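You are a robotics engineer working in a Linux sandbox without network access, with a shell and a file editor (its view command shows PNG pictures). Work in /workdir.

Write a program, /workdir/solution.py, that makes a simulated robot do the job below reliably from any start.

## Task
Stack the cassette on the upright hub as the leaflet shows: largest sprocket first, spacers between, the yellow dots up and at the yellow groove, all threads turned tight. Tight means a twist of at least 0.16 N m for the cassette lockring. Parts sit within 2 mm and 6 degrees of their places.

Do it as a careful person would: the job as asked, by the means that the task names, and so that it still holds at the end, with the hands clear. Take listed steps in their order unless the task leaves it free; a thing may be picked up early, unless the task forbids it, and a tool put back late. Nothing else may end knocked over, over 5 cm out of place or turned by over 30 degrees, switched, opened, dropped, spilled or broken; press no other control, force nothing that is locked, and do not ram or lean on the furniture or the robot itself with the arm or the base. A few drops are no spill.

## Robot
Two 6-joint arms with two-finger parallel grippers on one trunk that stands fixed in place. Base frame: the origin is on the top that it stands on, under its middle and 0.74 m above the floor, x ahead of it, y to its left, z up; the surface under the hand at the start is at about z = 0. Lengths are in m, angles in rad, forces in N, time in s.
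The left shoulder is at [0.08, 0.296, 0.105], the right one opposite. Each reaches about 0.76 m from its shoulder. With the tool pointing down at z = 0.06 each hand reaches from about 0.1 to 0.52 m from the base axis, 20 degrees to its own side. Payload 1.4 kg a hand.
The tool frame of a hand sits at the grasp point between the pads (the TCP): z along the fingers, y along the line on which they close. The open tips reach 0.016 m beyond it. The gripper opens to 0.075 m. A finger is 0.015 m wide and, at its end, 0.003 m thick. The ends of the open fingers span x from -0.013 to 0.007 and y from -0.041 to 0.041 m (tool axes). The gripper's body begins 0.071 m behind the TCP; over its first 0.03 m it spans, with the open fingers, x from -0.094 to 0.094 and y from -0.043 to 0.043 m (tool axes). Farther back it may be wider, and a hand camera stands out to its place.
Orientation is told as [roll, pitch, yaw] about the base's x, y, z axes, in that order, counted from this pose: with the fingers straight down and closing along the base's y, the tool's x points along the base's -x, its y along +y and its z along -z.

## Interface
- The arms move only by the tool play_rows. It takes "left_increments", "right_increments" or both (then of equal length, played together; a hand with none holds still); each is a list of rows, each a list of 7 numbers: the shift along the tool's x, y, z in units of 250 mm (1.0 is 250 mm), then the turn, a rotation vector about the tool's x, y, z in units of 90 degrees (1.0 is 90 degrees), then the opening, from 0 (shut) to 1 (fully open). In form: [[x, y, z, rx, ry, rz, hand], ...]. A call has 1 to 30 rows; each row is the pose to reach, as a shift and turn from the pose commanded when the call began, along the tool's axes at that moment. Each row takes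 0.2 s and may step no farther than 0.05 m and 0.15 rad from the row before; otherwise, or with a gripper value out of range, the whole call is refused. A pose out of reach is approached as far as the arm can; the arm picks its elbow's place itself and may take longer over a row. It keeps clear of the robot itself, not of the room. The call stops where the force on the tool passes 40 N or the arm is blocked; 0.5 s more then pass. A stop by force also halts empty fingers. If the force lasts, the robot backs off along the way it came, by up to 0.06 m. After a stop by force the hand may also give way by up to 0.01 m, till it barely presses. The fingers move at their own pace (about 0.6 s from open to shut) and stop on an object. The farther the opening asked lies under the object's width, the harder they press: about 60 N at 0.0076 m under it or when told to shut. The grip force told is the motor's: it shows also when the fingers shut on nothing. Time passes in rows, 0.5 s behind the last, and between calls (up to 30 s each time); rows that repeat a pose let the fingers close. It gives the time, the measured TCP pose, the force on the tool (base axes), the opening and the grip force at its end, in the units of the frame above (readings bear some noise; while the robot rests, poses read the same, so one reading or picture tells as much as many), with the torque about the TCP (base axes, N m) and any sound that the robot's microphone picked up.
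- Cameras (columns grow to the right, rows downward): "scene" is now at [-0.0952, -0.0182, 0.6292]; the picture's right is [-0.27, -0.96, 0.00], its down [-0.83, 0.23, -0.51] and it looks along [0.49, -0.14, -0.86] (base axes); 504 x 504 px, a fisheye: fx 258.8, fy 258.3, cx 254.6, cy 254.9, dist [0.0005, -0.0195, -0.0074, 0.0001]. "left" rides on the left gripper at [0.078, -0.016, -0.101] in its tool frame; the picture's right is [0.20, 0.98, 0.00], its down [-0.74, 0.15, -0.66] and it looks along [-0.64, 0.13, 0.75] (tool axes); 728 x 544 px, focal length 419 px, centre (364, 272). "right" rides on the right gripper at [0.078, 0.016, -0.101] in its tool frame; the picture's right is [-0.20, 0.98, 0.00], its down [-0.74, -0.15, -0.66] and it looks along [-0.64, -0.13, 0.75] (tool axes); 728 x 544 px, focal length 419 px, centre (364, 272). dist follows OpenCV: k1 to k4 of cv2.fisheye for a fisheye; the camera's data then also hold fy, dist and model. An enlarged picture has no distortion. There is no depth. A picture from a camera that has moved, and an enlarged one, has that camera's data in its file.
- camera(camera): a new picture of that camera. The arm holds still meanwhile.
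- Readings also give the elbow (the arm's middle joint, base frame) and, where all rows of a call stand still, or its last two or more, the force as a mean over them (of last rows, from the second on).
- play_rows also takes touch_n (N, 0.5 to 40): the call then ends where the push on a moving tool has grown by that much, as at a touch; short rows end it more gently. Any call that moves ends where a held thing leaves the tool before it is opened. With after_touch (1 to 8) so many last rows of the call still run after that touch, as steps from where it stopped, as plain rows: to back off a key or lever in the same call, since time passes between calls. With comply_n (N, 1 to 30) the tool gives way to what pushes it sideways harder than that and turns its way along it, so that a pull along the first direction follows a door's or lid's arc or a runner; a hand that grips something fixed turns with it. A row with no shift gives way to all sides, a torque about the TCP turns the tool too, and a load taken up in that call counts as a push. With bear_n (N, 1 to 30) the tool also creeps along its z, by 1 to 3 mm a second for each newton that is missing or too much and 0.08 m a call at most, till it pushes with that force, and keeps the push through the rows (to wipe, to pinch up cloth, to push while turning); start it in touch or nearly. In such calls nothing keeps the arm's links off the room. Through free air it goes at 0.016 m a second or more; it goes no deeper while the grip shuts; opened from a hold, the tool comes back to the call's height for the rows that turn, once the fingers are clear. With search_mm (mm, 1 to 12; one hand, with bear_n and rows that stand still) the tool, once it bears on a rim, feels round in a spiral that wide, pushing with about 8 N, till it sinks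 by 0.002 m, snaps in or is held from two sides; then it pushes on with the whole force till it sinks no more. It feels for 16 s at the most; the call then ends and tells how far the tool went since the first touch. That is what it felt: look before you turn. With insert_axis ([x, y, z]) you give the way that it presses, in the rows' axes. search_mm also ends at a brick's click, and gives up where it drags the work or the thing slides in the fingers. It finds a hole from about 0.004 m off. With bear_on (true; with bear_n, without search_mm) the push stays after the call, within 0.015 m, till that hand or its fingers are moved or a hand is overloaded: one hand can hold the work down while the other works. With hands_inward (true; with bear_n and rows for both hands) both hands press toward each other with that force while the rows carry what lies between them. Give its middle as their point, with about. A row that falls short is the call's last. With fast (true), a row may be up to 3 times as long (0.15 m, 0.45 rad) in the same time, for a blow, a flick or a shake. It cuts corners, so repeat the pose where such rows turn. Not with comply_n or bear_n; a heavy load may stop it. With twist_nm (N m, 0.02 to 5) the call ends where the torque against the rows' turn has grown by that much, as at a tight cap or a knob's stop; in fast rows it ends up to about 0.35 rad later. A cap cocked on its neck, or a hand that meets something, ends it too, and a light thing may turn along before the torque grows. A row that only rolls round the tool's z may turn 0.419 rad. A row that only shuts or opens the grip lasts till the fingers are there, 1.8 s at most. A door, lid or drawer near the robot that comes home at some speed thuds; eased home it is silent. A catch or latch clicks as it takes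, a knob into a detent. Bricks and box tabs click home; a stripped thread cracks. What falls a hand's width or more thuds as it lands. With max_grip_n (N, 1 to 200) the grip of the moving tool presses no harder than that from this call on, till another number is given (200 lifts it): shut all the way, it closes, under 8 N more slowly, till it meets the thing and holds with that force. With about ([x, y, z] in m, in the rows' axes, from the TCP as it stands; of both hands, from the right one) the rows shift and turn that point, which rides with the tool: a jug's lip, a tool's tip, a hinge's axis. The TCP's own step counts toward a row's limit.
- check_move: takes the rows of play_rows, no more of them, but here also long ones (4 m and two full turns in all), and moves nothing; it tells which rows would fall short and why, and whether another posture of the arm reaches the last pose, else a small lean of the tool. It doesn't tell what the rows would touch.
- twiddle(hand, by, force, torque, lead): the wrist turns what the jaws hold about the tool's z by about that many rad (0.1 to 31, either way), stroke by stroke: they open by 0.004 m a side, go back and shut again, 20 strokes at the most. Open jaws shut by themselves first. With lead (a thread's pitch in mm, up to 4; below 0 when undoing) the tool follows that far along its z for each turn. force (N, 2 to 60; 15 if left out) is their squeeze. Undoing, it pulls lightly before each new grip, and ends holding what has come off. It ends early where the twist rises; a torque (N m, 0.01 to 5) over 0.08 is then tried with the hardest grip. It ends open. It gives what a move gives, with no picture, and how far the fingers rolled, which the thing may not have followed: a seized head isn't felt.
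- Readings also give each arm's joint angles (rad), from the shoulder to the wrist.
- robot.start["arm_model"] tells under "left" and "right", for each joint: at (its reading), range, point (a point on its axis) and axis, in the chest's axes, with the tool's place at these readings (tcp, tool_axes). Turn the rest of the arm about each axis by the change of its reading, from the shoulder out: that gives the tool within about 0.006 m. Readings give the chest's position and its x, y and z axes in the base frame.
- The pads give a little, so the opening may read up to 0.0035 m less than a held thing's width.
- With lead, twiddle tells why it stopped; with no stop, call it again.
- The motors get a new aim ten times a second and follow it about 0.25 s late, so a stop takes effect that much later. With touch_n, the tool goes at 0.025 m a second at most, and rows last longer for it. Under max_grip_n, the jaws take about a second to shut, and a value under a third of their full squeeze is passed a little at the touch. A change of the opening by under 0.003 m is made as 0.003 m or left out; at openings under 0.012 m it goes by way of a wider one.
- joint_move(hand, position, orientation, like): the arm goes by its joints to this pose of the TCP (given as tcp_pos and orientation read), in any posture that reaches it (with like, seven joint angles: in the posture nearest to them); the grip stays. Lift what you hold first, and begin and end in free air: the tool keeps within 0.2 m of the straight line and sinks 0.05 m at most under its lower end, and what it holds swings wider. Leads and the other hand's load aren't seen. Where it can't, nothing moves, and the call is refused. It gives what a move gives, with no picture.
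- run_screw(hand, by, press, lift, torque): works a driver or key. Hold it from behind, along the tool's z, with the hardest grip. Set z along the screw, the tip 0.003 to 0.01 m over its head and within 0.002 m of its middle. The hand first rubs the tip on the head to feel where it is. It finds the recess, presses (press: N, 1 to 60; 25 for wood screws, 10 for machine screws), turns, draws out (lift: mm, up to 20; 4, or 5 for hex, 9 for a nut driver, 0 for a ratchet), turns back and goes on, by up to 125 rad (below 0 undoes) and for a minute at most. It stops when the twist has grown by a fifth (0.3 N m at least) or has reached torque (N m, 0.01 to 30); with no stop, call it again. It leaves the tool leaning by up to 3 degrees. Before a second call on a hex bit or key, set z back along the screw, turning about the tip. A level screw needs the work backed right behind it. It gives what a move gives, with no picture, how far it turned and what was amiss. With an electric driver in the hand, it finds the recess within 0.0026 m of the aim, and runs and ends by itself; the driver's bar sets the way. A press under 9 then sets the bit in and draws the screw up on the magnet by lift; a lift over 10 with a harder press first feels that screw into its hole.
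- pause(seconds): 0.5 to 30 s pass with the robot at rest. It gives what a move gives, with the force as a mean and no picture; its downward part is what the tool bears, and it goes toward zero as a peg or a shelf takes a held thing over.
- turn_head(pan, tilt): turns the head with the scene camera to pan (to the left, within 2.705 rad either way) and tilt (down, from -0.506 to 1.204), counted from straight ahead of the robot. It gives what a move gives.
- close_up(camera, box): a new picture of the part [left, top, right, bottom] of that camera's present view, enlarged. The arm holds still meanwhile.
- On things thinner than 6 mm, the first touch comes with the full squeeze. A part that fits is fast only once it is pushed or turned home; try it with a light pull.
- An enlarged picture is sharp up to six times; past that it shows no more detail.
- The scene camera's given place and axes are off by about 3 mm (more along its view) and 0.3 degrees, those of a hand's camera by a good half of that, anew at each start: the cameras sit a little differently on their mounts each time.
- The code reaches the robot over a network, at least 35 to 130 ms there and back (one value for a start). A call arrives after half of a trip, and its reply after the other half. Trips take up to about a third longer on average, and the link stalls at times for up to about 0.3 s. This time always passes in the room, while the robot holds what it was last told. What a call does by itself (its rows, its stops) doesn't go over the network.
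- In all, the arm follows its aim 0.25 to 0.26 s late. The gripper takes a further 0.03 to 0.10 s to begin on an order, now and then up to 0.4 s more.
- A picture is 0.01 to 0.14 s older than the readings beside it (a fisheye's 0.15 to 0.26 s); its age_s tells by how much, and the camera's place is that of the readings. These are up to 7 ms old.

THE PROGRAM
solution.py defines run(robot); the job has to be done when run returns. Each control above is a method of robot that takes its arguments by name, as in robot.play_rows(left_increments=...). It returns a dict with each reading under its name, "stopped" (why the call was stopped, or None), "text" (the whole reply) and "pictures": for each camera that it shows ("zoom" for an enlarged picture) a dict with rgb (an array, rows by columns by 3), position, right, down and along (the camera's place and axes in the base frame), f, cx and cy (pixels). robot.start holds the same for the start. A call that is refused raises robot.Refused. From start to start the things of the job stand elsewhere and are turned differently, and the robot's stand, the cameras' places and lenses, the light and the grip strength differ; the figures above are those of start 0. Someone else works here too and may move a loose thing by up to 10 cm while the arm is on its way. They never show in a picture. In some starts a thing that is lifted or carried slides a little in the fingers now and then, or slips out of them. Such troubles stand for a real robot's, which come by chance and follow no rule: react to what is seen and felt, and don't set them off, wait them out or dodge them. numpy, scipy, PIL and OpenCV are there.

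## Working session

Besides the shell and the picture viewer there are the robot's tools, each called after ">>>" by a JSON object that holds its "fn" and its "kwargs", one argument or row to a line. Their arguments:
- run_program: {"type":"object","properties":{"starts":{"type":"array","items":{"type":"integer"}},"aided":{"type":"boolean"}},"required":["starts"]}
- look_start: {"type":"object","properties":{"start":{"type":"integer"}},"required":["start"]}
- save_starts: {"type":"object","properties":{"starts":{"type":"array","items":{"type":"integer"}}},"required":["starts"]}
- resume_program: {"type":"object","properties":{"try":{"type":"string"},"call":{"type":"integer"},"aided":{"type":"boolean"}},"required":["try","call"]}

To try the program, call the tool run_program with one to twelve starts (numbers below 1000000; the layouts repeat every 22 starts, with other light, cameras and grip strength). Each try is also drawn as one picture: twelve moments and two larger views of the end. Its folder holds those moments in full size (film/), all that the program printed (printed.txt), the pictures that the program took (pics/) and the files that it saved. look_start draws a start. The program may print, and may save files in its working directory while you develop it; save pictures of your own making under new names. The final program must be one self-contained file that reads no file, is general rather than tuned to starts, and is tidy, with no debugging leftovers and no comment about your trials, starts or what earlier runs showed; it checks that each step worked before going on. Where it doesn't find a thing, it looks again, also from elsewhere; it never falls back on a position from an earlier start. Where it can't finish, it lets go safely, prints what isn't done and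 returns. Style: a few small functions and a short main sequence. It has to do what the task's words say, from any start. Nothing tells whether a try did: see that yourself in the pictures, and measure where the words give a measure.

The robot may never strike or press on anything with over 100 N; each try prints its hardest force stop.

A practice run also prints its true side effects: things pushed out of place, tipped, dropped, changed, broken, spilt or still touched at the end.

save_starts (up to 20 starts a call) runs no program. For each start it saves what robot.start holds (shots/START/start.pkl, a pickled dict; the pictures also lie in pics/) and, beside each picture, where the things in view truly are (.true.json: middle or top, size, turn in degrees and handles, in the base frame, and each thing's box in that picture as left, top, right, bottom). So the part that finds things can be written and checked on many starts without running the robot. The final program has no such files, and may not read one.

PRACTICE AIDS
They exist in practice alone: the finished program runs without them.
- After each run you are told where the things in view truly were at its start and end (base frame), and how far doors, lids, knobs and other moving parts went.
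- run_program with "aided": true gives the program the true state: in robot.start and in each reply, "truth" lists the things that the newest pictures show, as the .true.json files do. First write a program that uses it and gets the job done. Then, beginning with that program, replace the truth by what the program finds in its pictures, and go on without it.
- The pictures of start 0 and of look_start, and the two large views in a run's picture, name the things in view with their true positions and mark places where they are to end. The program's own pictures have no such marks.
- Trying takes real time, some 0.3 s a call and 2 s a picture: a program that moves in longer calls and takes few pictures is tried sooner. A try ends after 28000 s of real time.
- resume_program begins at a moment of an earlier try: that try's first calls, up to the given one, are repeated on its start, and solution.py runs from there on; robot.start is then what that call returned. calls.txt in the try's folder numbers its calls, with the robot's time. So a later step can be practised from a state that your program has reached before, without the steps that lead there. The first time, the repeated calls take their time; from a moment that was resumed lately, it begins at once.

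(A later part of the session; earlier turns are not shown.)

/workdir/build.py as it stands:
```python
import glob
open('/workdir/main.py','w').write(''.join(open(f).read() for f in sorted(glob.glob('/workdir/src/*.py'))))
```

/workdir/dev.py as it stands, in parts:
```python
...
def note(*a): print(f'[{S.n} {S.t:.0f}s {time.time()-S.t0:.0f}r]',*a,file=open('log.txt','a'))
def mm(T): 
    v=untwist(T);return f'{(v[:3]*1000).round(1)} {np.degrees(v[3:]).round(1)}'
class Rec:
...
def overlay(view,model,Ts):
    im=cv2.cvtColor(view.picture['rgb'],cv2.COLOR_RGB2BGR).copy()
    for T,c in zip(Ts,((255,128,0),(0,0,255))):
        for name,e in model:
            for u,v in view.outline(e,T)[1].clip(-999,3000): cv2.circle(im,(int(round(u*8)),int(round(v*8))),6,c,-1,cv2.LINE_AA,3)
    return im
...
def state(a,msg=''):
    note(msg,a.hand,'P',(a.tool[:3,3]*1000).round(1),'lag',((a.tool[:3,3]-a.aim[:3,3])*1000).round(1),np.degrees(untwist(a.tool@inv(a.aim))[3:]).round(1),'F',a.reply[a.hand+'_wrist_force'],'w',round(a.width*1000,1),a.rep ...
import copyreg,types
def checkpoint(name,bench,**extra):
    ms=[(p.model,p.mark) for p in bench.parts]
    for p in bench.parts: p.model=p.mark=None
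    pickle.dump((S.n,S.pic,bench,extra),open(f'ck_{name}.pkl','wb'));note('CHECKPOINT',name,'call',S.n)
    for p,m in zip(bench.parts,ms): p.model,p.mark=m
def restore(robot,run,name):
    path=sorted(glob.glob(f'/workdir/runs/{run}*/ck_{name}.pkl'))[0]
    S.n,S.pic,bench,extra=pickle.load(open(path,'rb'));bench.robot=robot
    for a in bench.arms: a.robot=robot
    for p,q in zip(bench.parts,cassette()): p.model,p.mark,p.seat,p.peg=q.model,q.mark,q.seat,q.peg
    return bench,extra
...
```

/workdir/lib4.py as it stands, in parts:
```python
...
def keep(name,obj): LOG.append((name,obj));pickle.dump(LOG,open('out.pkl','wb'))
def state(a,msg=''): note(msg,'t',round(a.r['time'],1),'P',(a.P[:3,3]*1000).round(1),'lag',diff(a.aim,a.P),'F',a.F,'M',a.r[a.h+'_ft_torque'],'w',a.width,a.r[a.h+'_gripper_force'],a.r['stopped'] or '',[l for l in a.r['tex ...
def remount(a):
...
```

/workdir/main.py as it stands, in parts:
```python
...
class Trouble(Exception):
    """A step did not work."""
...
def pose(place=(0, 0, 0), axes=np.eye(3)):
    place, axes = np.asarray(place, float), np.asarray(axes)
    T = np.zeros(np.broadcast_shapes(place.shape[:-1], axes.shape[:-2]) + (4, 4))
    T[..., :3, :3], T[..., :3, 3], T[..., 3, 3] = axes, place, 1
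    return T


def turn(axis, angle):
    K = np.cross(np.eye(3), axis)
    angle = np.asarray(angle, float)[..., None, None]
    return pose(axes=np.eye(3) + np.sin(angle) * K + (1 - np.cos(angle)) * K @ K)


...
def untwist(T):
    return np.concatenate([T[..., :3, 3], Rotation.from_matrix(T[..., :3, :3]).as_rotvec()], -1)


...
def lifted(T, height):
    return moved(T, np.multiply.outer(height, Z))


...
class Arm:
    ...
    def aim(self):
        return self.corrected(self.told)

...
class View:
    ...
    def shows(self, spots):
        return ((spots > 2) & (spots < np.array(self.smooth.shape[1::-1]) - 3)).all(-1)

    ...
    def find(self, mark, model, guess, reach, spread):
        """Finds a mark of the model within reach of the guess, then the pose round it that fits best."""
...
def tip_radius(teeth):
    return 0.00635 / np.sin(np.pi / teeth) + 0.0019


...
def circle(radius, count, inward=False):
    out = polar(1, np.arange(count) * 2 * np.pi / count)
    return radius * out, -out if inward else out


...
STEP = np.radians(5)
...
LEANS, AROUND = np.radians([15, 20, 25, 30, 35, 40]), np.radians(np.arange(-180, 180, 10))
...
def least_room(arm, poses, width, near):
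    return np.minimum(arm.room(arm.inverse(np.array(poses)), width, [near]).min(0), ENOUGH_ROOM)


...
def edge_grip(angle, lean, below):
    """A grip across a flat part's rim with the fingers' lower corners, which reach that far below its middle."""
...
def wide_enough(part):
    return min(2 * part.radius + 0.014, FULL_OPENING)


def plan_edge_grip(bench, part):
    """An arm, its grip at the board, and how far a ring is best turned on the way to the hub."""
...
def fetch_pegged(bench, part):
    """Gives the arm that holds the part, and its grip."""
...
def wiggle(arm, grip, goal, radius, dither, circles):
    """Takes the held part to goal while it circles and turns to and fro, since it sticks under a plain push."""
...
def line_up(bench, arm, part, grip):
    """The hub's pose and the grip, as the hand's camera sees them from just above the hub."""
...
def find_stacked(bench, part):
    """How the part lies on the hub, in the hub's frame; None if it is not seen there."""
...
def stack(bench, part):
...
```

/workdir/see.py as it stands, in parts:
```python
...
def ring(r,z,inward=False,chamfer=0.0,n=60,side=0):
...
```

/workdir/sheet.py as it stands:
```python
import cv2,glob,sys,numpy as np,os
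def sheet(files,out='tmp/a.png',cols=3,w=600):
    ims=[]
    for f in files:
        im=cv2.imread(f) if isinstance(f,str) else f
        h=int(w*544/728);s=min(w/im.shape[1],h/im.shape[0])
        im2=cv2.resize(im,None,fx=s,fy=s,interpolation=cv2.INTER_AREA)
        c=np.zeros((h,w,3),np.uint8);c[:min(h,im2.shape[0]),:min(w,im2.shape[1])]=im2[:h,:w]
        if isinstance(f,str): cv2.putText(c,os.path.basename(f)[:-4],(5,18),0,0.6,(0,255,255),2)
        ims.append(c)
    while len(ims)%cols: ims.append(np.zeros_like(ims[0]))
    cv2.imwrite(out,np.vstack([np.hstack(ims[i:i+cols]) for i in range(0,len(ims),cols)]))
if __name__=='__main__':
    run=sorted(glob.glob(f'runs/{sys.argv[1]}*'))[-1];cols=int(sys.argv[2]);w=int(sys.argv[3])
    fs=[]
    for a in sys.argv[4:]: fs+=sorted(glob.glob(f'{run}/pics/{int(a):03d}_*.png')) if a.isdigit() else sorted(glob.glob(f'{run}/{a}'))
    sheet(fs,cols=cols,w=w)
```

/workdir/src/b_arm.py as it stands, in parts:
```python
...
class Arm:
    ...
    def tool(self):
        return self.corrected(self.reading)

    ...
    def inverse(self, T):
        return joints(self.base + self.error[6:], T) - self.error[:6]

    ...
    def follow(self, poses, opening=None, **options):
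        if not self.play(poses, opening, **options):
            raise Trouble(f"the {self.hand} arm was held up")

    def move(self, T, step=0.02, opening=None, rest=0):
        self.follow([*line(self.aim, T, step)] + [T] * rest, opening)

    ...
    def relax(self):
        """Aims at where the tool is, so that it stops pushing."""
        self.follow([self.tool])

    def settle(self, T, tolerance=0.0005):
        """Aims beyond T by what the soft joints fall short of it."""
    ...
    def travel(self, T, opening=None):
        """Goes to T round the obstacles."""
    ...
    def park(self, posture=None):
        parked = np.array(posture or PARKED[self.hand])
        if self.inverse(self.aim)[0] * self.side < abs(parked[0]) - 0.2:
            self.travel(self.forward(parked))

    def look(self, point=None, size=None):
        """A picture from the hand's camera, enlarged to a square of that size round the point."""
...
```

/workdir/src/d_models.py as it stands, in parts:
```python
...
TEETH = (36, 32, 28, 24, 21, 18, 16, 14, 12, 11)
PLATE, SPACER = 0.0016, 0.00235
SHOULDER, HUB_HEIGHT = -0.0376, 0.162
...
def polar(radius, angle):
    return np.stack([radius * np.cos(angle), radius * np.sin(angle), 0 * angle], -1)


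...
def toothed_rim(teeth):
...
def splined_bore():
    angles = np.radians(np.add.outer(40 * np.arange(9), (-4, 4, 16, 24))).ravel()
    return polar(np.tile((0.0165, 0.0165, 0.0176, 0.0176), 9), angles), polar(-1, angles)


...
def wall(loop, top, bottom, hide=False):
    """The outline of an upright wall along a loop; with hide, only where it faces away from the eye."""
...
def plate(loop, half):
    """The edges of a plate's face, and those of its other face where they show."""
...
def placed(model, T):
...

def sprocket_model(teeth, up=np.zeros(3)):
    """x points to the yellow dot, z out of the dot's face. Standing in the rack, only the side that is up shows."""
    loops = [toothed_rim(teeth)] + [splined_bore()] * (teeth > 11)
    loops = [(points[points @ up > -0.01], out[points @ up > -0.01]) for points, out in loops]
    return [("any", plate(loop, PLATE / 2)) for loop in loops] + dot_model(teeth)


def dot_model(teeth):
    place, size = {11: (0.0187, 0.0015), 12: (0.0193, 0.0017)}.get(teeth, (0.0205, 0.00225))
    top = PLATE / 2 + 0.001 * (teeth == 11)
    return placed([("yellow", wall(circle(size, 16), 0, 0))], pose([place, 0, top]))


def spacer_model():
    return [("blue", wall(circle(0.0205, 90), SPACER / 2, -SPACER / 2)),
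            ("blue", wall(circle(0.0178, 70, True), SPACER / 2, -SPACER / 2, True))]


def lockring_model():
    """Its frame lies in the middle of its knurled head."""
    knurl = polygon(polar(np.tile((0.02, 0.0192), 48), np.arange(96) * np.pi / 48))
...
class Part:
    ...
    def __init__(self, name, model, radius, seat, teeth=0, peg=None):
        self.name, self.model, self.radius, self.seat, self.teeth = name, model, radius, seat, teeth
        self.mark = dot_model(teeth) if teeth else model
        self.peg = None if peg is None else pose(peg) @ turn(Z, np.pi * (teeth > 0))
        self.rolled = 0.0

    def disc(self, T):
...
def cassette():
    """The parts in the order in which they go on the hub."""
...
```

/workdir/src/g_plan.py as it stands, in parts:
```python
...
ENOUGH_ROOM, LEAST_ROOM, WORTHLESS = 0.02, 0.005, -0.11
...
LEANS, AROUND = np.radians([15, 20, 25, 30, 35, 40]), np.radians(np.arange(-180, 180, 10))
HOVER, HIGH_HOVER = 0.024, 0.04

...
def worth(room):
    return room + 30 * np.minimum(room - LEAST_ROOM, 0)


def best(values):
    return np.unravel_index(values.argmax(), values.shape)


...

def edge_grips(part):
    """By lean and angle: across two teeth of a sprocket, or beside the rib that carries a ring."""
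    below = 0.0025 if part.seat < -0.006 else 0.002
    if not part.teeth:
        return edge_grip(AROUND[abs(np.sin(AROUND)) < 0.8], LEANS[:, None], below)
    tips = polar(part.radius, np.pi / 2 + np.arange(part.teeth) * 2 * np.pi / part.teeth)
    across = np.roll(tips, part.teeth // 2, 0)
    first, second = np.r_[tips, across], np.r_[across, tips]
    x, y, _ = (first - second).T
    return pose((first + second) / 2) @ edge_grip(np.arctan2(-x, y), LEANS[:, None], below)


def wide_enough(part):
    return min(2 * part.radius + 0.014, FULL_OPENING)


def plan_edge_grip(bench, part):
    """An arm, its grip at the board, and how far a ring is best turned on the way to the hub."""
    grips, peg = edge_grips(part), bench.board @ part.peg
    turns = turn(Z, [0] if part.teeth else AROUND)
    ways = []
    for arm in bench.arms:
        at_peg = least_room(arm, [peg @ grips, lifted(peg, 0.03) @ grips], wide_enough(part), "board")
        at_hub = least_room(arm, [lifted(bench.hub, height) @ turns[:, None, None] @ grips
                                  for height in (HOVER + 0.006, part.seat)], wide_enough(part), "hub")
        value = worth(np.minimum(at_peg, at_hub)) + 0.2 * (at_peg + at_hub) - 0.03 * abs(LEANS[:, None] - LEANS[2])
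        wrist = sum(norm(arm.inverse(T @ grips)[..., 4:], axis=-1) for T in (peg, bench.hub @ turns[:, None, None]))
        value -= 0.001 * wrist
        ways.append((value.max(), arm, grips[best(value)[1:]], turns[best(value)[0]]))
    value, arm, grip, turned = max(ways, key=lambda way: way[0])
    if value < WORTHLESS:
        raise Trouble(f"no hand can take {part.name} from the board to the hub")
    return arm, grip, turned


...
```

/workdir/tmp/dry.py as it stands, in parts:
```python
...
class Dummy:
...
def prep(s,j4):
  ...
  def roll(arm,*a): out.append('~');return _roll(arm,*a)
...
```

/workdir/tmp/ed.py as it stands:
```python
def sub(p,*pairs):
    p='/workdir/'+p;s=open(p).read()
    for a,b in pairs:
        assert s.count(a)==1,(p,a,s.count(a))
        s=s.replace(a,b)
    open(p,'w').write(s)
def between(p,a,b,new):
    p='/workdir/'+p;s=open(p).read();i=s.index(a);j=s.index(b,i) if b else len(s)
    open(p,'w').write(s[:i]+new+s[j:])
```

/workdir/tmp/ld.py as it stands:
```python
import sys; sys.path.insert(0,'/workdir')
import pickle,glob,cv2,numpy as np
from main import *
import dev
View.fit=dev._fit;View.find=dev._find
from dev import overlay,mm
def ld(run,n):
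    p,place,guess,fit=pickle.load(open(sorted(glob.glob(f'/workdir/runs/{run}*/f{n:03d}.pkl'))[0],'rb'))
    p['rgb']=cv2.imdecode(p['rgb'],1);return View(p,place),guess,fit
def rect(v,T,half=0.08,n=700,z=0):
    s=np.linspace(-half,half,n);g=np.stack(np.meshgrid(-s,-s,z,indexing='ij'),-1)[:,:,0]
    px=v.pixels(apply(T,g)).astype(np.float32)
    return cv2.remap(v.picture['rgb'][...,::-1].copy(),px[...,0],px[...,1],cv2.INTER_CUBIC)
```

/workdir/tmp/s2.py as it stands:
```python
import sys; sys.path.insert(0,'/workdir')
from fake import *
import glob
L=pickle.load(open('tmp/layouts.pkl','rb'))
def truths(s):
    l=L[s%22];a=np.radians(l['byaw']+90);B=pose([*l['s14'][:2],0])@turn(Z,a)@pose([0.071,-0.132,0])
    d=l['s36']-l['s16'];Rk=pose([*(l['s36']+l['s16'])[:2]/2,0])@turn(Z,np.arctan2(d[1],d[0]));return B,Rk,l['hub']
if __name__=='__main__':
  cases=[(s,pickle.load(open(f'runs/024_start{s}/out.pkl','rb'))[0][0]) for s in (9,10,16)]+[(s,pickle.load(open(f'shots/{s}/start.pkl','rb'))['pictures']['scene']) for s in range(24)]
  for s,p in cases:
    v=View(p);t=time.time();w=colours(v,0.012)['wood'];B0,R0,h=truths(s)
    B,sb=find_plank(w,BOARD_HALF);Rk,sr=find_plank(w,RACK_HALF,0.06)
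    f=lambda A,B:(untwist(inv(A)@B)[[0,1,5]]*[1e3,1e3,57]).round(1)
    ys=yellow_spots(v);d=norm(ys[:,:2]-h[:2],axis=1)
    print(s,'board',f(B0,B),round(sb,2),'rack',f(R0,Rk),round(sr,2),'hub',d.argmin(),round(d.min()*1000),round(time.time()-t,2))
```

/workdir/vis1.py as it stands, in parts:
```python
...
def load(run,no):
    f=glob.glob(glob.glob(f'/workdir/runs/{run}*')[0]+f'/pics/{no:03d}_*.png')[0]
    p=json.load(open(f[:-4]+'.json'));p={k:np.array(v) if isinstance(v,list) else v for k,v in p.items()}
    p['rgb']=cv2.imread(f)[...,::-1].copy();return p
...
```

View /workdir/tmp/a.png

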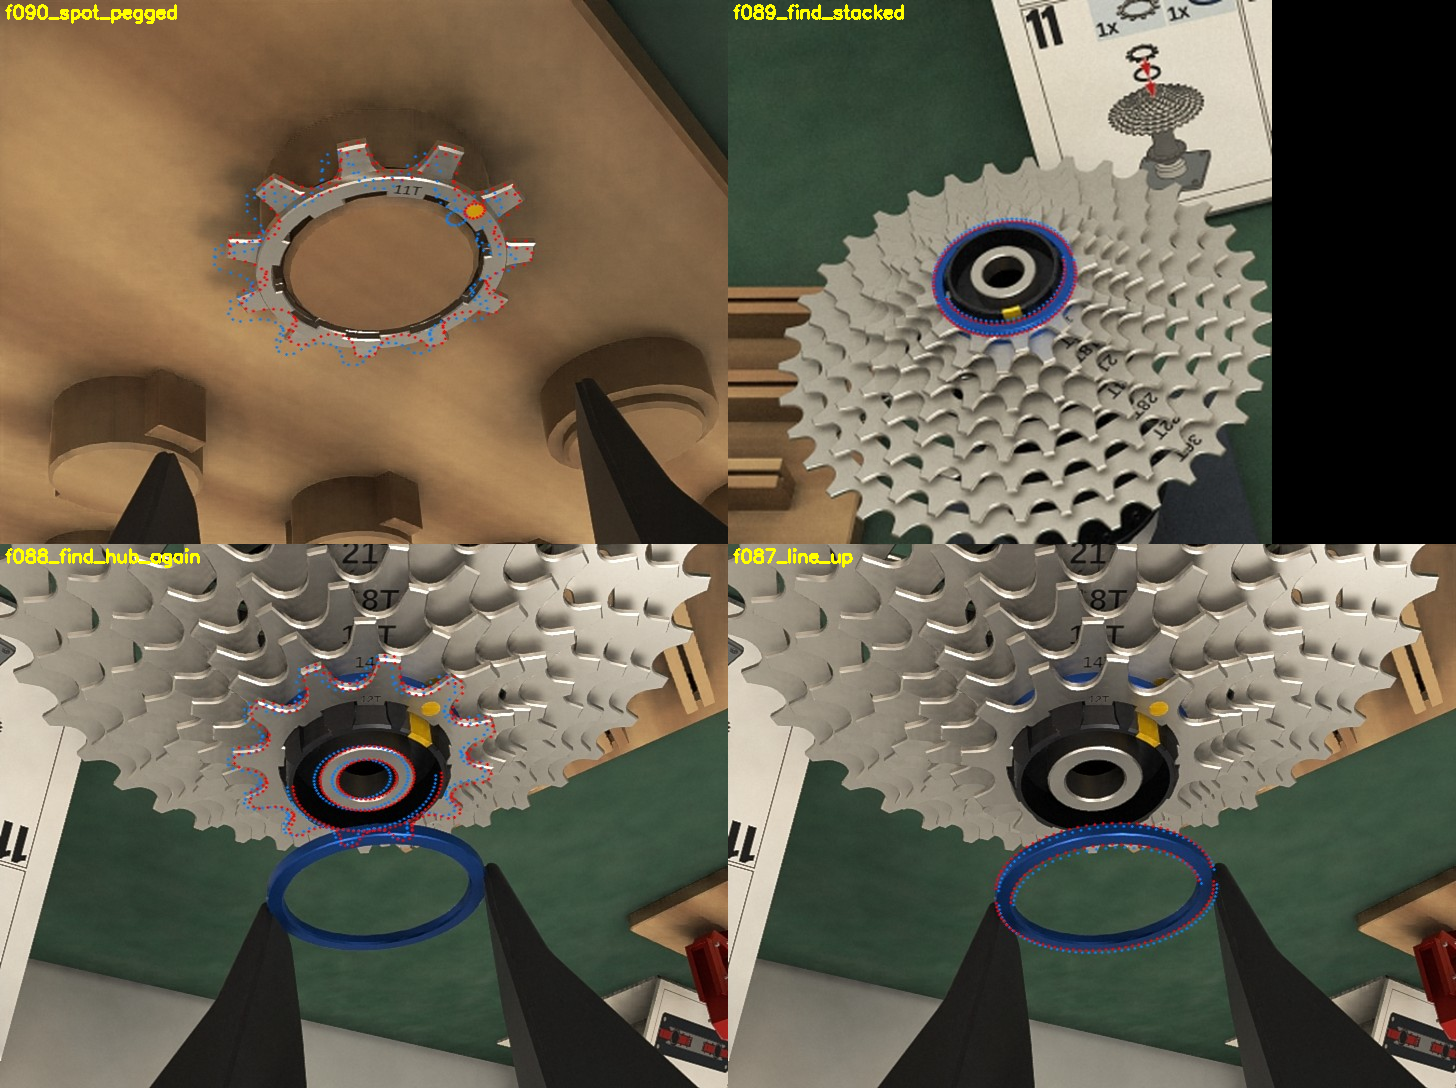

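```bash
cd /workdir/tmp; cat > t1.py <<'E'
from ld import *
v,g,f=ld('033_start2',90)
a=rect(v,f,0.028,700,0.0008);b=rect(v,f,0.028,700,0.0018)
for im in (a,b):
    for r,c in((0.0203,(0,0,255)),(0.0176,(0,255,0)),(0.0165,(255,0,0))):
        for t in np.arange(0,6.28,.08): cv2.circle(im,(int(350+r/0.028*350*np.cos(t)),int(350+r/0.028*350*np.sin(t))),1,c,-1)
cv2.imwrite('a.png',np.hstack([a,b]))
print(tip_radius(11))
E
python3 t1.py
```

```text
0.02443910613381482
```

View /workdir/tmp/a.png

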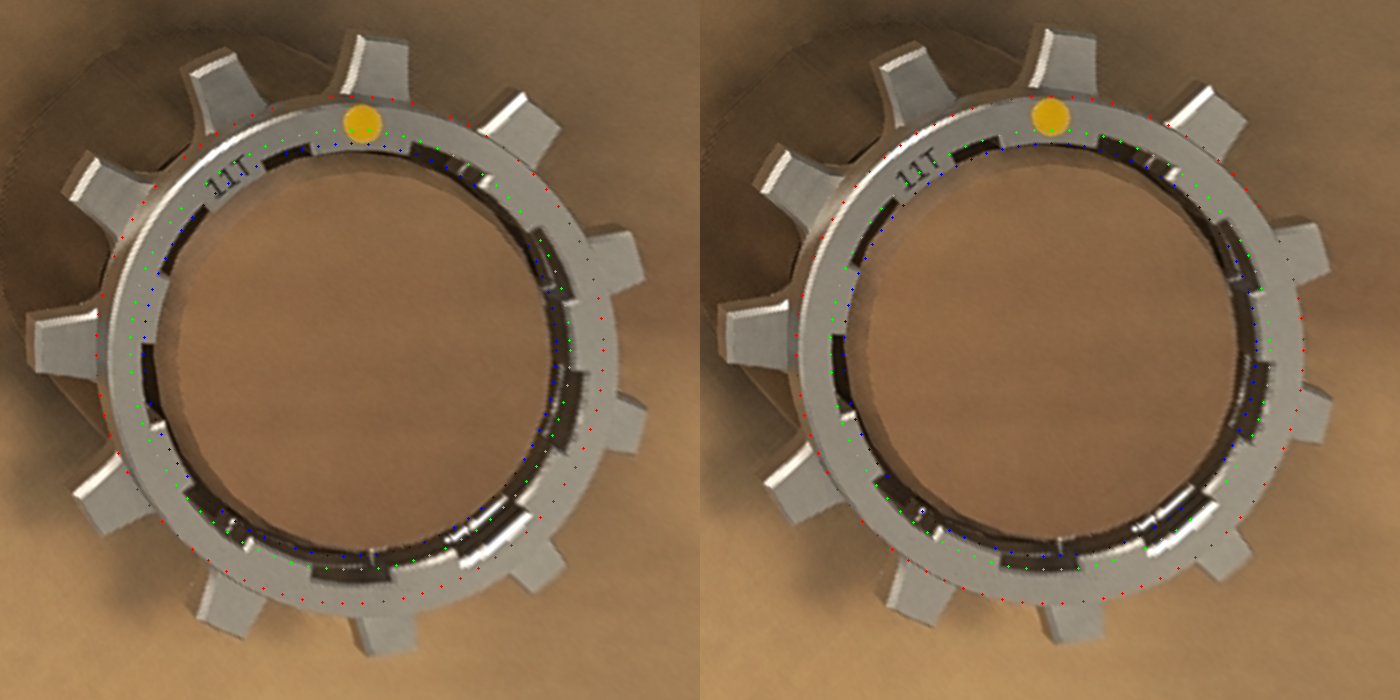

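```bash
cd /workdir/tmp; cat > e1.py <<'E'
from ed import *
between('src/d_models.py','def sprocket_model','def spacer_model','''def sprocket_model(teeth, up=np.zeros(3)):
    """x points to the yellow dot, z out of the dot's face. Standing in the rack, only the side that is up shows."""
    def shown(points, out, outside=0.0):
        keep = (points @ up > -0.01) & (norm(points, axis=1) > outside)
        return points[keep], out[keep]

    if teeth == 11:
        edges = [plate(shown(*toothed_rim(teeth), 0.021), PLATE / 2), wall(splined_bore(), COLLAR, COLLAR),
                 wall(circle(0.0203, 50), COLLAR, COLLAR)]
    else:
        edges = [plate(shown(*loop), PLATE / 2) for loop in (toothed_rim(teeth), splined_bore())]
    return [("any", outline) for outline in edges] + dot_model(teeth)


def dot_model(teeth):
    place, size = {11: (0.0187, 0.0015), 12: (0.0193, 0.0017)}.get(teeth, (0.0205, 0.00225))
    return placed([("yellow", wall(circle(size, 16), 0, 0))], pose([place, 0, COLLAR if teeth == 11 else PLATE / 2]))


''')
sub('src/d_models.py',('PLATE, SPACER = 0.0016, 0.00235','PLATE, SPACER, COLLAR = 0.0016, 0.00235, 0.0018'))
E
python3 e1.py; cd ..; python3 build.py; cd tmp; cat > t1.py <<'E'
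from ld import *
p=cassette()[18]
for n in range(90,94):
    v,g,f=ld('033_start2',n)
    r=v.find(p.mark,p.model,g,0.022,[0.0055]*3+[.03,.03,.06]);print(r.share,mm(inv(f)@r.place))
cv2.imwrite('a.png',overlay(v,p.model,[r.place]))
E
python3 t1.py; cd ..; ls runs/019*/pics | head -30; ls runs/006_start0/pics | head -40
```

```text
0.66 [0.  0.1 0.1] [ 0.2  0.2 -0.1]
0.655 [-0.3 -0.5 -0.1] [ 0.4 -0.  -0.5]
0.66 [0.  0.1 0.1] [ 0.2  0.2 -0.1]
0.635 [-0.3 -0.5 -0.1] [ 0.4 -0.2 -0.5]
000_left.json
000_left.png
000_right.json
000_right.png
000_scene.json
000_scene.png
001_left.json
001_left.png
002_right.json
002_right.png
005_zoom.json
005_zoom.png
010_zoom.json
010_zoom.png
015_zoom.json
015_zoom.png
021_zoom.json
021_zoom.png
000_left.json
000_left.png
000_right.json
000_right.png
000_scene.json
000_scene.png
004_right.json
004_right.png
005_zoom.json
005_zoom.png
008_right.json
008_right.png
009_zoom.json
009_zoom.png
010_zoom.json
010_zoom.png
011_zoom.json
011_zoom.png
013_right.json
013_right.png
014_zoom.json
014_zoom.png
017_right.json
017_right.png
018_zoom.json
018_zoom.png
019_zoom.json
019_zoom.png
020_zoom.json
020_zoom.png
024_right.json
024_right.png
025_zoom.json
025_zoom.png
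027_right.json
027_right.png
029_right.json
029_right.png
030_zoom.json
030_zoom.png
```

```bash
cd /workdir; python3 sheet.py 006_start0 2 728 14 18 30 20; python3 - <<'E'
import json,glob
t=json.load(open('shots/0/pics/000_scene.true.json'))
for x in t if isinstance(t,list) else t.get('things',t): print(x)
E
```

```text
{'name': 'thirty six tooth sprocket', 'centre': [0.486, 0.287, 0.086], 'size': [0.149, 0.149, 0.002], 'yaw': 95.0, 'tilt': 89, 'foot_top_z': [0.012, 0.161], 'box': [89, 199, 134, 230]}
{'name': 'thirty two tooth sprocket', 'centre': [0.448, 0.283, 0.078], 'size': [0.133, 0.133, 0.002], 'yaw': 95.0, 'tilt': 89, 'foot_top_z': [0.012, 0.145], 'box': [92, 206, 135, 238]}
{'name': 'sprocket spacer', 'centre': [0.42, -0.158, 0.027], 'size': [0.041, 0.04, 0.002], 'yaw': -95.0, 'tilt': 0, 'foot_top_z': [0.026, 0.028]}
{'name': 'twenty eight tooth sprocket', 'centre': [0.41, 0.28, 0.07], 'size': [0.117, 0.117, 0.002], 'yaw': 95.0, 'tilt': 89, 'foot_top_z': [0.012, 0.129], 'box': [96, 221, 133, 247]}
{'name': 'sprocket spacer', 'centre': [0.414, -0.229, 0.027], 'size': [0.041, 0.04, 0.002], 'yaw': -95.0, 'tilt': 0, 'foot_top_z': [0.026, 0.028]}
{'name': 'twenty four tooth sprocket', 'centre': [0.372, 0.277, 0.062], 'size': [0.101, 0.101, 0.002], 'yaw': 95.0, 'tilt': 89, 'foot_top_z': [0.012, 0.113], 'box': [99, 234, 133, 254]}
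{'name': 'sprocket spacer', 'centre': [0.408, -0.301, 0.027], 'size': [0.041, 0.04, 0.002], 'yaw': -95.0, 'tilt': 0, 'foot_top_z': [0.026, 0.028]}
{'name': 'twenty one tooth sprocket', 'centre': [0.333, 0.274, 0.056], 'size': [0.089, 0.088, 0.002], 'yaw': 95.0, 'tilt': 90, 'foot_top_z': [0.012, 0.1], 'box': [103, 249, 133, 266]}
{'name': 'sprocket spacer', 'centre': [0.402, -0.373, 0.027], 'size': [0.041, 0.04, 0.002], 'yaw': -95.0, 'tilt': 0, 'foot_top_z': [0.026, 0.028]}
{'name': 'eighteen tooth sprocket', 'centre': [0.295, 0.27, 0.05], 'size': [0.077, 0.076, 0.002], 'yaw': 95.0, 'tilt': 90, 'foot_top_z': [0.012, 0.088], 'box': [107, 262, 133, 278]}
{'name': 'sixteen tooth sprocket', 'centre': [0.257, 0.267, 0.046], 'size': [0.069, 0.068, 0.002], 'yaw': 95.0, 'tilt': 90, 'foot_top_z': [0.012, 0.08], 'box': [109, 275, 133, 289]}
{'name': 'fourteen tooth sprocket', 'centre': [0.273, -0.086, 0.025], 'size': [0.061, 0.06, 0.002], 'yaw': -95.0, 'tilt': 0, 'foot_top_z': [0.024, 0.026], 'box': [233, 242, 255, 260]}
{'name': 'sprocket spacer', 'centre': [0.341, -0.26, 0.027], 'size': [0.041, 0.04, 0.002], 'yaw': -95.0, 'tilt': 0, 'foot_top_z': [0.026, 0.028]}
{'name': 'twelve tooth sprocket', 'centre': [0.266, -0.175, 0.025], 'size': [0.053, 0.052, 0.002], 'yaw': -95.0, 'tilt': 0, 'foot_top_z': [0.024, 0.026], 'box': [267, 238, 285, 254]}
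{'name': 'sprocket spacer', 'centre': [0.335, -0.331, 0.027], 'size': [0.041, 0.04, 0.002], 'yaw': -95.0, 'tilt': 0, 'foot_top_z': [0.026, 0.028]}
{'name': 'eleven tooth sprocket', 'centre': [0.259, -0.26, 0.026], 'size': [0.049, 0.049, 0.003], 'yaw': -95.0, 'tilt': 0, 'foot_top_z': [0.024, 0.027], 'box': [296, 234, 312, 248]}
```

View /workdir/tmp/a.png

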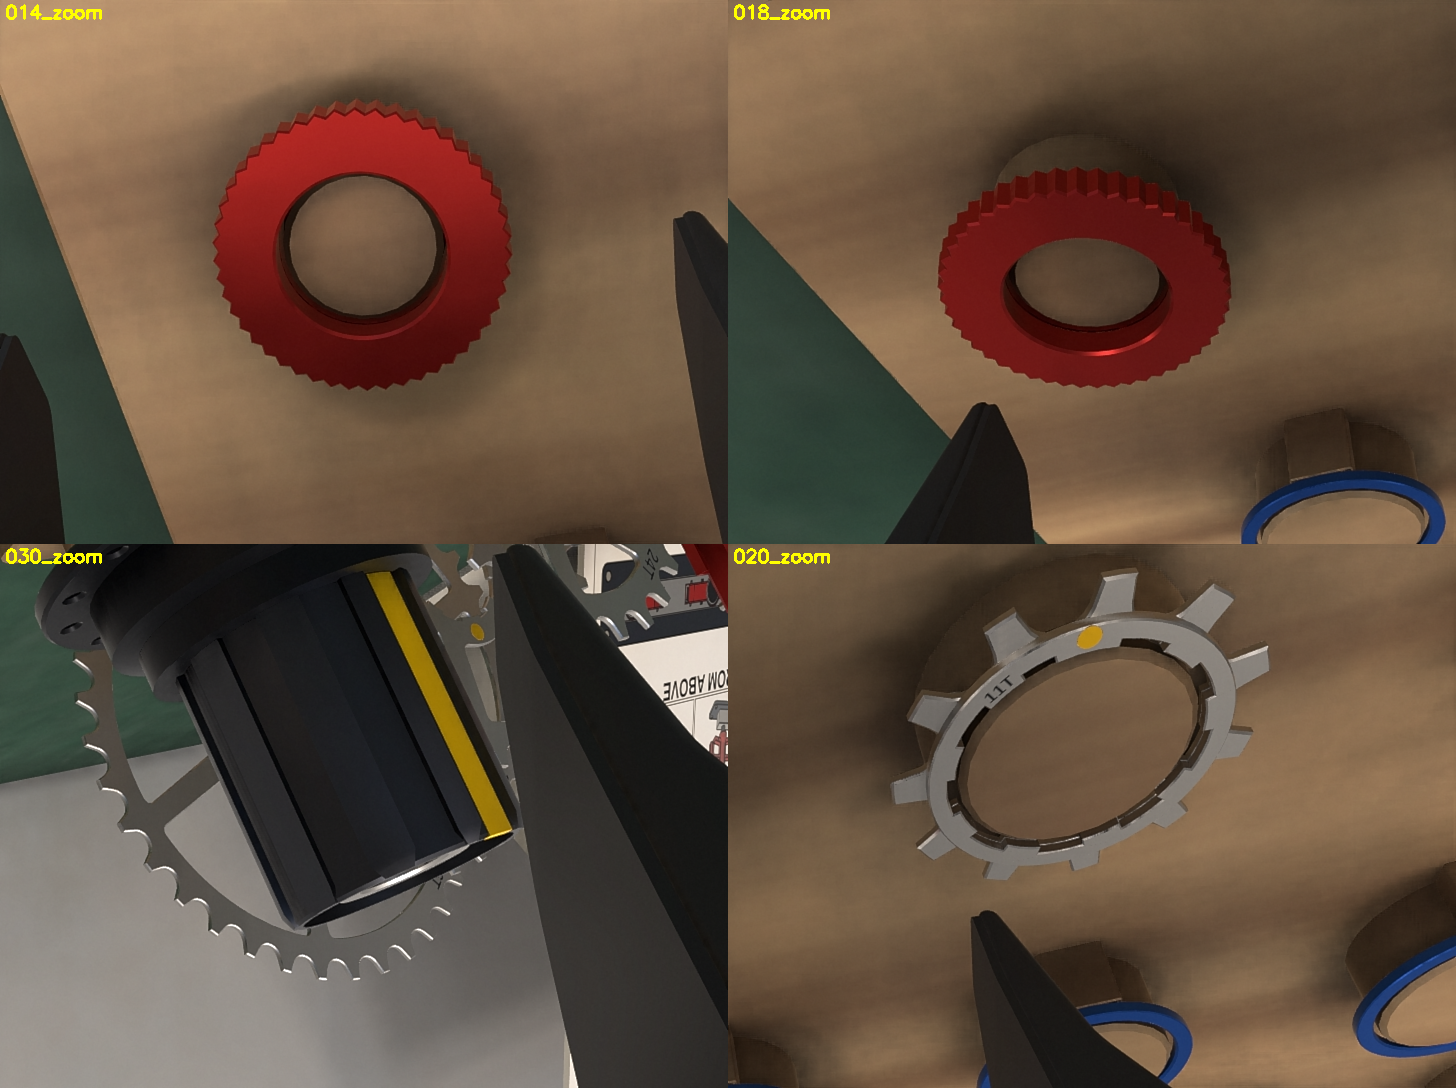

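```bash
cd /workdir/tmp; cat p6.py | head -50; cat > t2.py <<'E'
from dry import *
def longest(bench,arm,part,grip):
    steps=np.arange(144);grips=turn(Z,-STEP*steps)@grip
    room=least_room(arm,[lifted(bench.hub,h)@grips for h in (0.03,part.seat)],wide_enough(part),'hub')
    length=steps-np.maximum.accumulate(np.where(room>0.010,-1,steps))
    return length.max()*5-5
for s in range(22):
    b=prep(s,0);b.racked=[];b.stacked=b.parts[:-1];p=b.parts[-1]
    arm,grip,t=plan_edge_grip(b,p)
    print(s,(b.hub[:2,3]*1000).round(),arm.hand,round(np.degrees(np.arccos(-grip[2,2]))),[[longest(b,a,p,edge_grip(0,l,0.001)) for l in LEANS] for a in b.arms])
E
python3 -W ignore t2.py
```

```text
import sys; sys.path.insert(0,'/workdir/tmp')
from s2 import *
def setup(s):
    b=Bench(Fake(s));B,R,h=truths(s);b.board,b.rack,b.hub=B,R,pose([*h[:2],HUB_HEIGHT])@turn(Z,np.pi)
    v=View(pickle.load(open(f'shots/{s}/start.pkl','rb'))['pictures']['scene'])
    class C:
        def gap(s,balls): return np.full(balls.shape[:-2],1.0)
    b.clutter=C();return b
if __name__=='__main__':
  for s in range(22):
    b=setup(s);out=[];t=time.time()
    for part in b.parts:
        if part.peg is not None:
            try:
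                arm,grip,T=plan_edge_grip(b,part);peg=b.board@part.peg
                r=min(least_room(arm,[peg@grip,lifted(peg,.03)@grip],wide_enough(part),'board'),least_room(arm,[lifted(b.hub,h)@T@grip for h in (.03,part.seat)],wide_enough(part),'hub'))
                out.append(f'{arm.hand[0]}{round(np.degrees(np.arccos(-grip[2,2])))}/{round(r*1000)}')
            except Trouble: out.append('XXX')
        else: b.racked.remove(part)
        b.stacked.append(part)
    print(s,' '.join(out),round(time.time()-t,1))Traceback (most recent call last):
  File "/workdir/tmp/t2.py", line 1, in <module>
    from dry import *
  File "/workdir/tmp/dry.py", line 3, in <module>
    from p6 import *
  File "/workdir/tmp/p6.py", line 2, in <module>
    from s2 import *
  File "/workdir/tmp/s2.py", line 4, in <module>
    L=pickle.load(open('tmp/layouts.pkl','rb'))
                  ~~~~^^^^^^^^^^^^^^^^^^^^^^^^
FileNotFoundError: [Errno 2] No such file or directory: 'tmp/layouts.pkl'
```

```bash
cd /workdir; python3 -W ignore tmp/t2.py
```

```text
0 [310.  65.] right 25 [[np.int64(75), np.int64(105), np.int64(120), np.int64(125), np.int64(130), np.int64(135)], [np.int64(-5), np.int64(-5), np.int64(70), np.int64(95), np.int64(110), np.int64(120)]]
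1 [ 310. -185.] right 25 [[np.int64(-5), np.int64(-5), np.int64(-5), np.int64(-5), np.int64(-5), np.int64(35)], [np.int64(100), np.int64(120), np.int64(120), np.int64(130), np.int64(130), np.int64(130)]]
2 [310.  15.] right 25 [[np.int64(5), np.int64(85), np.int64(110), np.int64(120), np.int64(125), np.int64(130)], [np.int64(-5), np.int64(65), np.int64(100), np.int64(115), np.int64(120), np.int64(125)]]
3 [260. -35.] right 25 [[np.int64(-5), np.int64(80), np.int64(105), np.int64(120), np.int64(125), np.int64(130)], [np.int64(85), np.int64(105), np.int64(125), np.int64(125), np.int64(135), np.int64(135)]]
4 [ 310. -185.] right 25 [[np.int64(-5), np.int64(-5), np.int64(-5), np.int64(-5), np.int64(-5), np.int64(35)], [np.int64(100), np.int64(120), np.int64(120), np.int64(130), np.int64(130), np.int64(130)]]
5 [310. -85.] right 25 [[np.int64(-5), np.int64(-5), np.int64(45), np.int64(85), np.int64(105), np.int64(115)], [np.int64(80), np.int64(110), np.int64(120), np.int64(130), np.int64(130), np.int64(130)]]
6 [310. -85.] right 25 [[np.int64(-5), np.int64(-5), np.int64(45), np.int64(85), np.int64(105), np.int64(115)], [np.int64(80), np.int64(110), np.int64(120), np.int64(130), np.int64(130), np.int64(130)]]
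7 [ 310. -185.] right 25 [[np.int64(-5), np.int64(-5), np.int64(-5), np.int64(-5), np.int64(-5), np.int64(35)], [np.int64(100), np.int64(120), np.int64(120), np.int64(130), np.int64(130), np.int64(130)]]
8 [310. -85.] right 25 [[np.int64(-5), np.int64(-5), np.int64(45), np.int64(85), np.int64(105), np.int64(115)], [np.int64(80), np.int64(110), np.int64(120), np.int64(130), np.int64(130), np.int64(130)]]
9 [310. 115.] right 30 [[np.int64(90), np.int64(115), np.int64(125), np.int64(130), np.int64(130), np.int64(135)], [np.int64(-5), np.int64(-5), np.int64(-5), np.int64(55), np.int64(85), np.int64(100)]]
10 [ 310. -185.] right 25 [[np.int64(-5), np.int64(-5), np.int64(-5), np.int64(-5), np.int64(-5), np.int64(35)], [np.int64(100), np.int64(120), np.int64(120), np.int64(130), np.int64(130), np.int64(130)]]
11 [260. -35.] right 25 [[np.int64(-5), np.int64(80), np.int64(105), np.int64(120), np.int64(125), np.int64(130)], [np.int64(85), np.int64(105), np.int64(125), np.int64(125), np.int64(135), np.int64(135)]]
12 [310. -85.] right 25 [[np.int64(-5), np.int64(-5), np.int64(45), np.int64(85), np.int64(105), np.int64(115)], [np.int64(80), np.int64(110), np.int64(120), np.int64(130), np.int64(130), np.int64(130)]]
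13 [310. -85.] right 25 [[np.int64(-5), np.int64(-5), np.int64(45), np.int64(85), np.int64(105), np.int64(115)], [np.int64(80), np.int64(110), np.int64(120), np.int64(130), np.int64(130), np.int64(130)]]
14 [310. -85.] right 25 [[np.int64(-5), np.int64(-5), np.int64(45), np.int64(85), np.int64(105), np.int64(115)], [np.int64(80), np.int64(110), np.int64(120), np.int64(130), np.int64(130), np.int64(130)]]
15 [260. -35.] right 25 [[np.int64(-5), np.int64(80), np.int64(105), np.int64(120), np.int64(125), np.int64(130)], [np.int64(85), np.int64(105), np.int64(125), np.int64(125), np.int64(135), np.int64(135)]]
16 [ 260. -435.] right 25 [[np.int64(-5), np.int64(-5), np.int64(-5), np.int64(-5), np.int64(-5), np.int64(-5)], [np.int64(95), np.int64(110), np.int64(120), np.int64(120), np.int64(120), np.int64(120)]]
17 [310.  15.] right 25 [[np.int64(5), np.int64(85), np.int64(110), np.int64(120), np.int64(125), np.int64(130)], [np.int64(-5), np.int64(65), np.int64(100), np.int64(115), np.int64(120), np.int64(125)]]
18 [ 310. -185.] right 25 [[np.int64(-5), np.int64(-5), np.int64(-5), np.int64(-5), np.int64(-5), np.int64(35)], [np.int64(100), np.int64(120), np.int64(120), np.int64(130), np.int64(130), np.int64(130)]]
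19 [310. -85.] right 25 [[np.int64(-5), np.int64(-5), np.int64(45), np.int64(85), np.int64(105), np.int64(115)], [np.int64(80), np.int64(110), np.int64(120), np.int64(130), np.int64(130), np.int64(130)]]
20 [310.  15.] right 25 [[np.int64(5), np.int64(85), np.int64(110), np.int64(120), np.int64(125), np.int64(130)], [np.int64(-5), np.int64(65), np.int64(100), np.int64(115), np.int64(120), np.int64(125)]]
21 [310. -85.] right 25 [[np.int64(-5), np.int64(-5), np.int64(45), np.int64(85), np.int64(105), np.int64(115)], [np.int64(80), np.int64(110), np.int64(120), np.int64(130), np.int64(130), np.int64(130)]]
```

```bash
cd /workdir/tmp; cat > e1.py <<'E'
from ed import *
between('src/g_plan.py','def edge_grips','def wide_enough','''def edge_grips(part):
    """By lean and angle: across two teeth of a sprocket, or beside the rib that carries a ring."""
    below = 0.0025 if part.seat < -0.006 else 0.001 if part.threaded else 0.002
    if not part.teeth:
        return edge_grip(AROUND[part.threaded | (abs(np.sin(AROUND)) < 0.8)], LEANS[:, None], below)
    tips = polar(part.radius, np.pi / 2 + np.arange(part.teeth) * 2 * np.pi / part.teeth)
    across = np.roll(tips, part.teeth // 2, 0)
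    first, second = np.r_[tips, across], np.r_[across, tips]
    x, y, _ = (first - second).T
    return pose((first + second) / 2) @ edge_grip(np.arctan2(-x, y), LEANS[:, None], below)


''')
between('src/g_plan.py','def plan_edge_grip',None,'''def room_at_hub(bench, arm, part, grips):
    return least_room(arm, [lifted(bench.hub, height) @ grips for height in (HOVER + 0.006, part.seat)], wide_enough(part), "hub")


def free_turn(rooms):
    """From the room at each of the clockwise steps of STROKE: how far the hand can go."""
    return STROKE[np.cumprod(np.array(rooms[1:]) > 0.01, 0).sum(0)]


def plan_edge_grip(bench, part):
    """An arm, its grip at the board, and how far a ring is best turned on the way to the hub."""
    grips, peg = edge_grips(part), bench.board @ part.peg
    turns = turn(Z, [0] if part.teeth else AROUND)
    ways = []
    for arm in bench.arms:
        at_peg = least_room(arm, [peg @ grips, lifted(peg, 0.03) @ grips], wide_enough(part), "board")
        at_hub = room_at_hub(bench, arm, part, turns[:, None, None] @ grips)
        value = worth(np.minimum(at_peg, at_hub)) + 0.2 * (at_peg + at_hub) - 0.03 * abs(LEANS[:, None] - LEANS[2])
        value -= 0.001 * sum(norm(arm.inverse(T @ grips)[..., 4:], axis=-1) for T in (peg, bench.hub @ turns[:, None, None]))
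        if part.threaded:
            value += 0.02 * np.sqrt(free_turn([np.roll(at_hub, k, 0) for k in range(len(STROKE))]))
        ways.append((value.max(), arm, grips[best(value)[1:]], turns[best(value)[0]]))
    value, arm, grip, turned = max(ways, key=lambda way: way[0])
    if value < WORTHLESS:
        raise Trouble(f"no hand can take {part.name} from the board to the hub")
    return arm, grip, turned
''')
sub('src/g_plan.py',('HOVER, HIGH_HOVER =','STROKE = np.radians(np.arange(0, 140, 10))\nHOVER, HIGH_HOVER ='))
sub('src/d_models.py',('        self.rolled = 0.0\n','        self.threaded, self.rolled = seat > 0, 0.0\n'))
E
python3 e1.py; cd ..; python3 build.py; cat > tmp/t2.py <<'E'
from dry import *
for s in (0,1,2,3,5,9,16):
    b=prep(s,0);b.racked=[];b.stacked=b.parts[:-1];p=b.parts[-1];t0=time.time()
    arm,grip,t=plan_edge_grip(b,p)
    print(s,(b.hub[:2,3]*1000).round(),arm.hand,round(np.degrees(np.arccos(-grip[2,2]))),np.degrees(free_turn(room_at_hub(b,arm,p,turn(Z,-STROKE)@t@grip))),room_at_hub(b,arm,p,turn(Z,-STROKE)@t@grip)*1000,np.degrees(arm.inverse(b.hub@t@grip)),time.time()-t0)
E
python3 -W ignore tmp/t2.py
```

```text
0 [310.  65.] right 30 90.0 [ 20.     20.     20.     20.     20.     20.     20.     20.     20.     18.906 -10.    -10.    -10.    -10.   ] [ 50.894  27.516  59.4    72.379  22.207 -44.999] 0.42842864990234375
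1 [ 310. -185.] right 25 110.0 [20.    20.    20.    20.    20.    20.    20.    20.    20.    20.    20.    20.     9.504  2.367] [ 18.829  -5.447  97.581  75.193  21.73  -58.729] 0.28179216384887695
2 [310.  15.] right 25 90.0 [ 20.     20.     20.     20.     20.     20.     20.     20.     20.     10.146 -10.    -10.    -10.    -10.   ] [ 48.528  19.647  69.727  71.367  16.253 -38.696] 0.38138866424560547
3 [260. -35.] right 25 110.0 [ 20.     20.     20.     20.     20.     20.     20.     20.     20.     20.     20.     10.171   2.078 -10.   ] [ 48.619   4.992  87.452  71.329  19.281 -48.606] 0.37771153450012207
5 [310. -85.] right 25 110.0 [ 20.     20.     20.     20.     20.     20.     20.     20.     20.     20.     20.     13.39    3.252 -10.   ] [ 36.183   4.958  87.421  72.229  19.945 -51.095] 0.32013678550720215
9 [310. 115.] right 35 80.0 [ 20.  20.  20.  20.  20.  20.  20.  20.  20. -10. -10. -10. -10. -10.] [ 53.487  34.011  51.015  69.246  24.592 -40.814] 0.30631208419799805
16 [ 260. -435.] right 25 100.0 [ 20.     20.     20.     20.     20.     20.     20.     20.     20.     20.     16.228   5.162 -10.    -10.   ] [-39.865 -14.85  105.521  72.6    18.851 -47.068] 0.23516440391540527
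```

```bash
cd /workdir; cp solution.py tmp/sol_stack.py; cat > solution.py <<'E'
import sys; sys.path.insert(0,'/workdir')
from dev import *
import resource,traceback
def st(arm,hub,grip,msg):
    r=arm.reply
    note(msg,'part',mm(inv(hub)@arm.tool@inv(grip)),'aim',mm(inv(hub)@arm.aim@inv(grip)),'F',r[arm.hand+'_wrist_force'],'M',r[arm.hand+'_ft_torque'],'w',round(arm.width*1000,1),r[arm.hand+'_gripper_force'])
def run(robot):
    robot=Rec(robot)
    bench,_=restore(robot,'033_start2','18')
    try:
        r=stack(bench,bench.parts[18])
        checkpoint('19',bench)
        part=bench.parts[19]
        arm,grip=fetch_pegged(bench,part)
        arm.travel(lifted(bench.hub,HOVER+0.006)@grip)
        hub,grip=line_up(bench,arm,part,grip)
        checkpoint('hover',bench,hub=hub,grip=grip)
        for above in (0.02,0.015,0.012,0.010):
            arm.move(arm.aim@inv(arm.tool)@lifted(hub,above)@grip,0.006,rest=1);st(arm,hub,grip,'down')
        lag=arm.aim@inv(arm.tool)
        for h in (0.006,0.003):
            main.wiggle(arm,grip,lag@lifted(hub,h),0.001,0.0,1);st(arm,hub,grip,'wiggled')
        bench.look(hub[:3,3],0.08);arm.look(hub[:3,3],0.08)
        span=free_turn(room_at_hub(bench,arm,part,turn(Z,-STROKE)@grip))
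        height=(inv(hub)@arm.tool@inv(grip))[2,3]
        for k in range(26):
            tight=False
            for a in np.linspace(0,span,4)[1:]:
                goal=lag@lifted(hub,height-(0.004 if k<2 else 0)-a/2/np.pi*0.001)@turn(Z,-a)@grip
                arm.move(goal,rest=1);st(arm,hub,grip,f'stroke {k}')
                behind=abs(untwist(arm.tool@inv(arm.aim))[5])
                if behind>0.07: tight=True;break
            if tight: break
            arm.relax();arm.grip(arm.width+0.008)
            height=(inv(hub)@arm.tool@inv(grip))[2,3]
            arm.follow(lag@lifted(hub,height)@turn(Z,np.linspace(-span,0,int(span/0.14)+2))@grip)
            view=arm.look(hub[:3,3],0.07)
            fit=view.find(part.model,part.model,lifted(hub,height),0.004,[0.002]*3+[0.04,0.04,0.06])
            note('seen',mm(inv(hub)@fit.place))
            arm.settle(lifted(hub,height)@grip);lag=arm.aim@inv(arm.tool)
            checkpoint(f's{k}',bench,hub=hub,grip=grip,height=height)
            arm.grip(0);st(arm,hub,grip,'gripped')
        bench.look(hub[:3,3],0.08);arm.look(hub[:3,3],0.08)
        arm.relax();st(arm,hub,grip,'relaxed');arm.grip(arm.width+0.008)
        arm.move(lifted(arm.aim,0.02),0.008);arm.park();find_stacked(bench,part)
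    except Trouble as e: note('TROUBLE',e,[x.name for x in traceback.extract_tb(e.__traceback__)][2:])
    checkpoint('end',bench)
E
ls runs | tail -3
```

```text
033_start2
033_start7
033_start9
```

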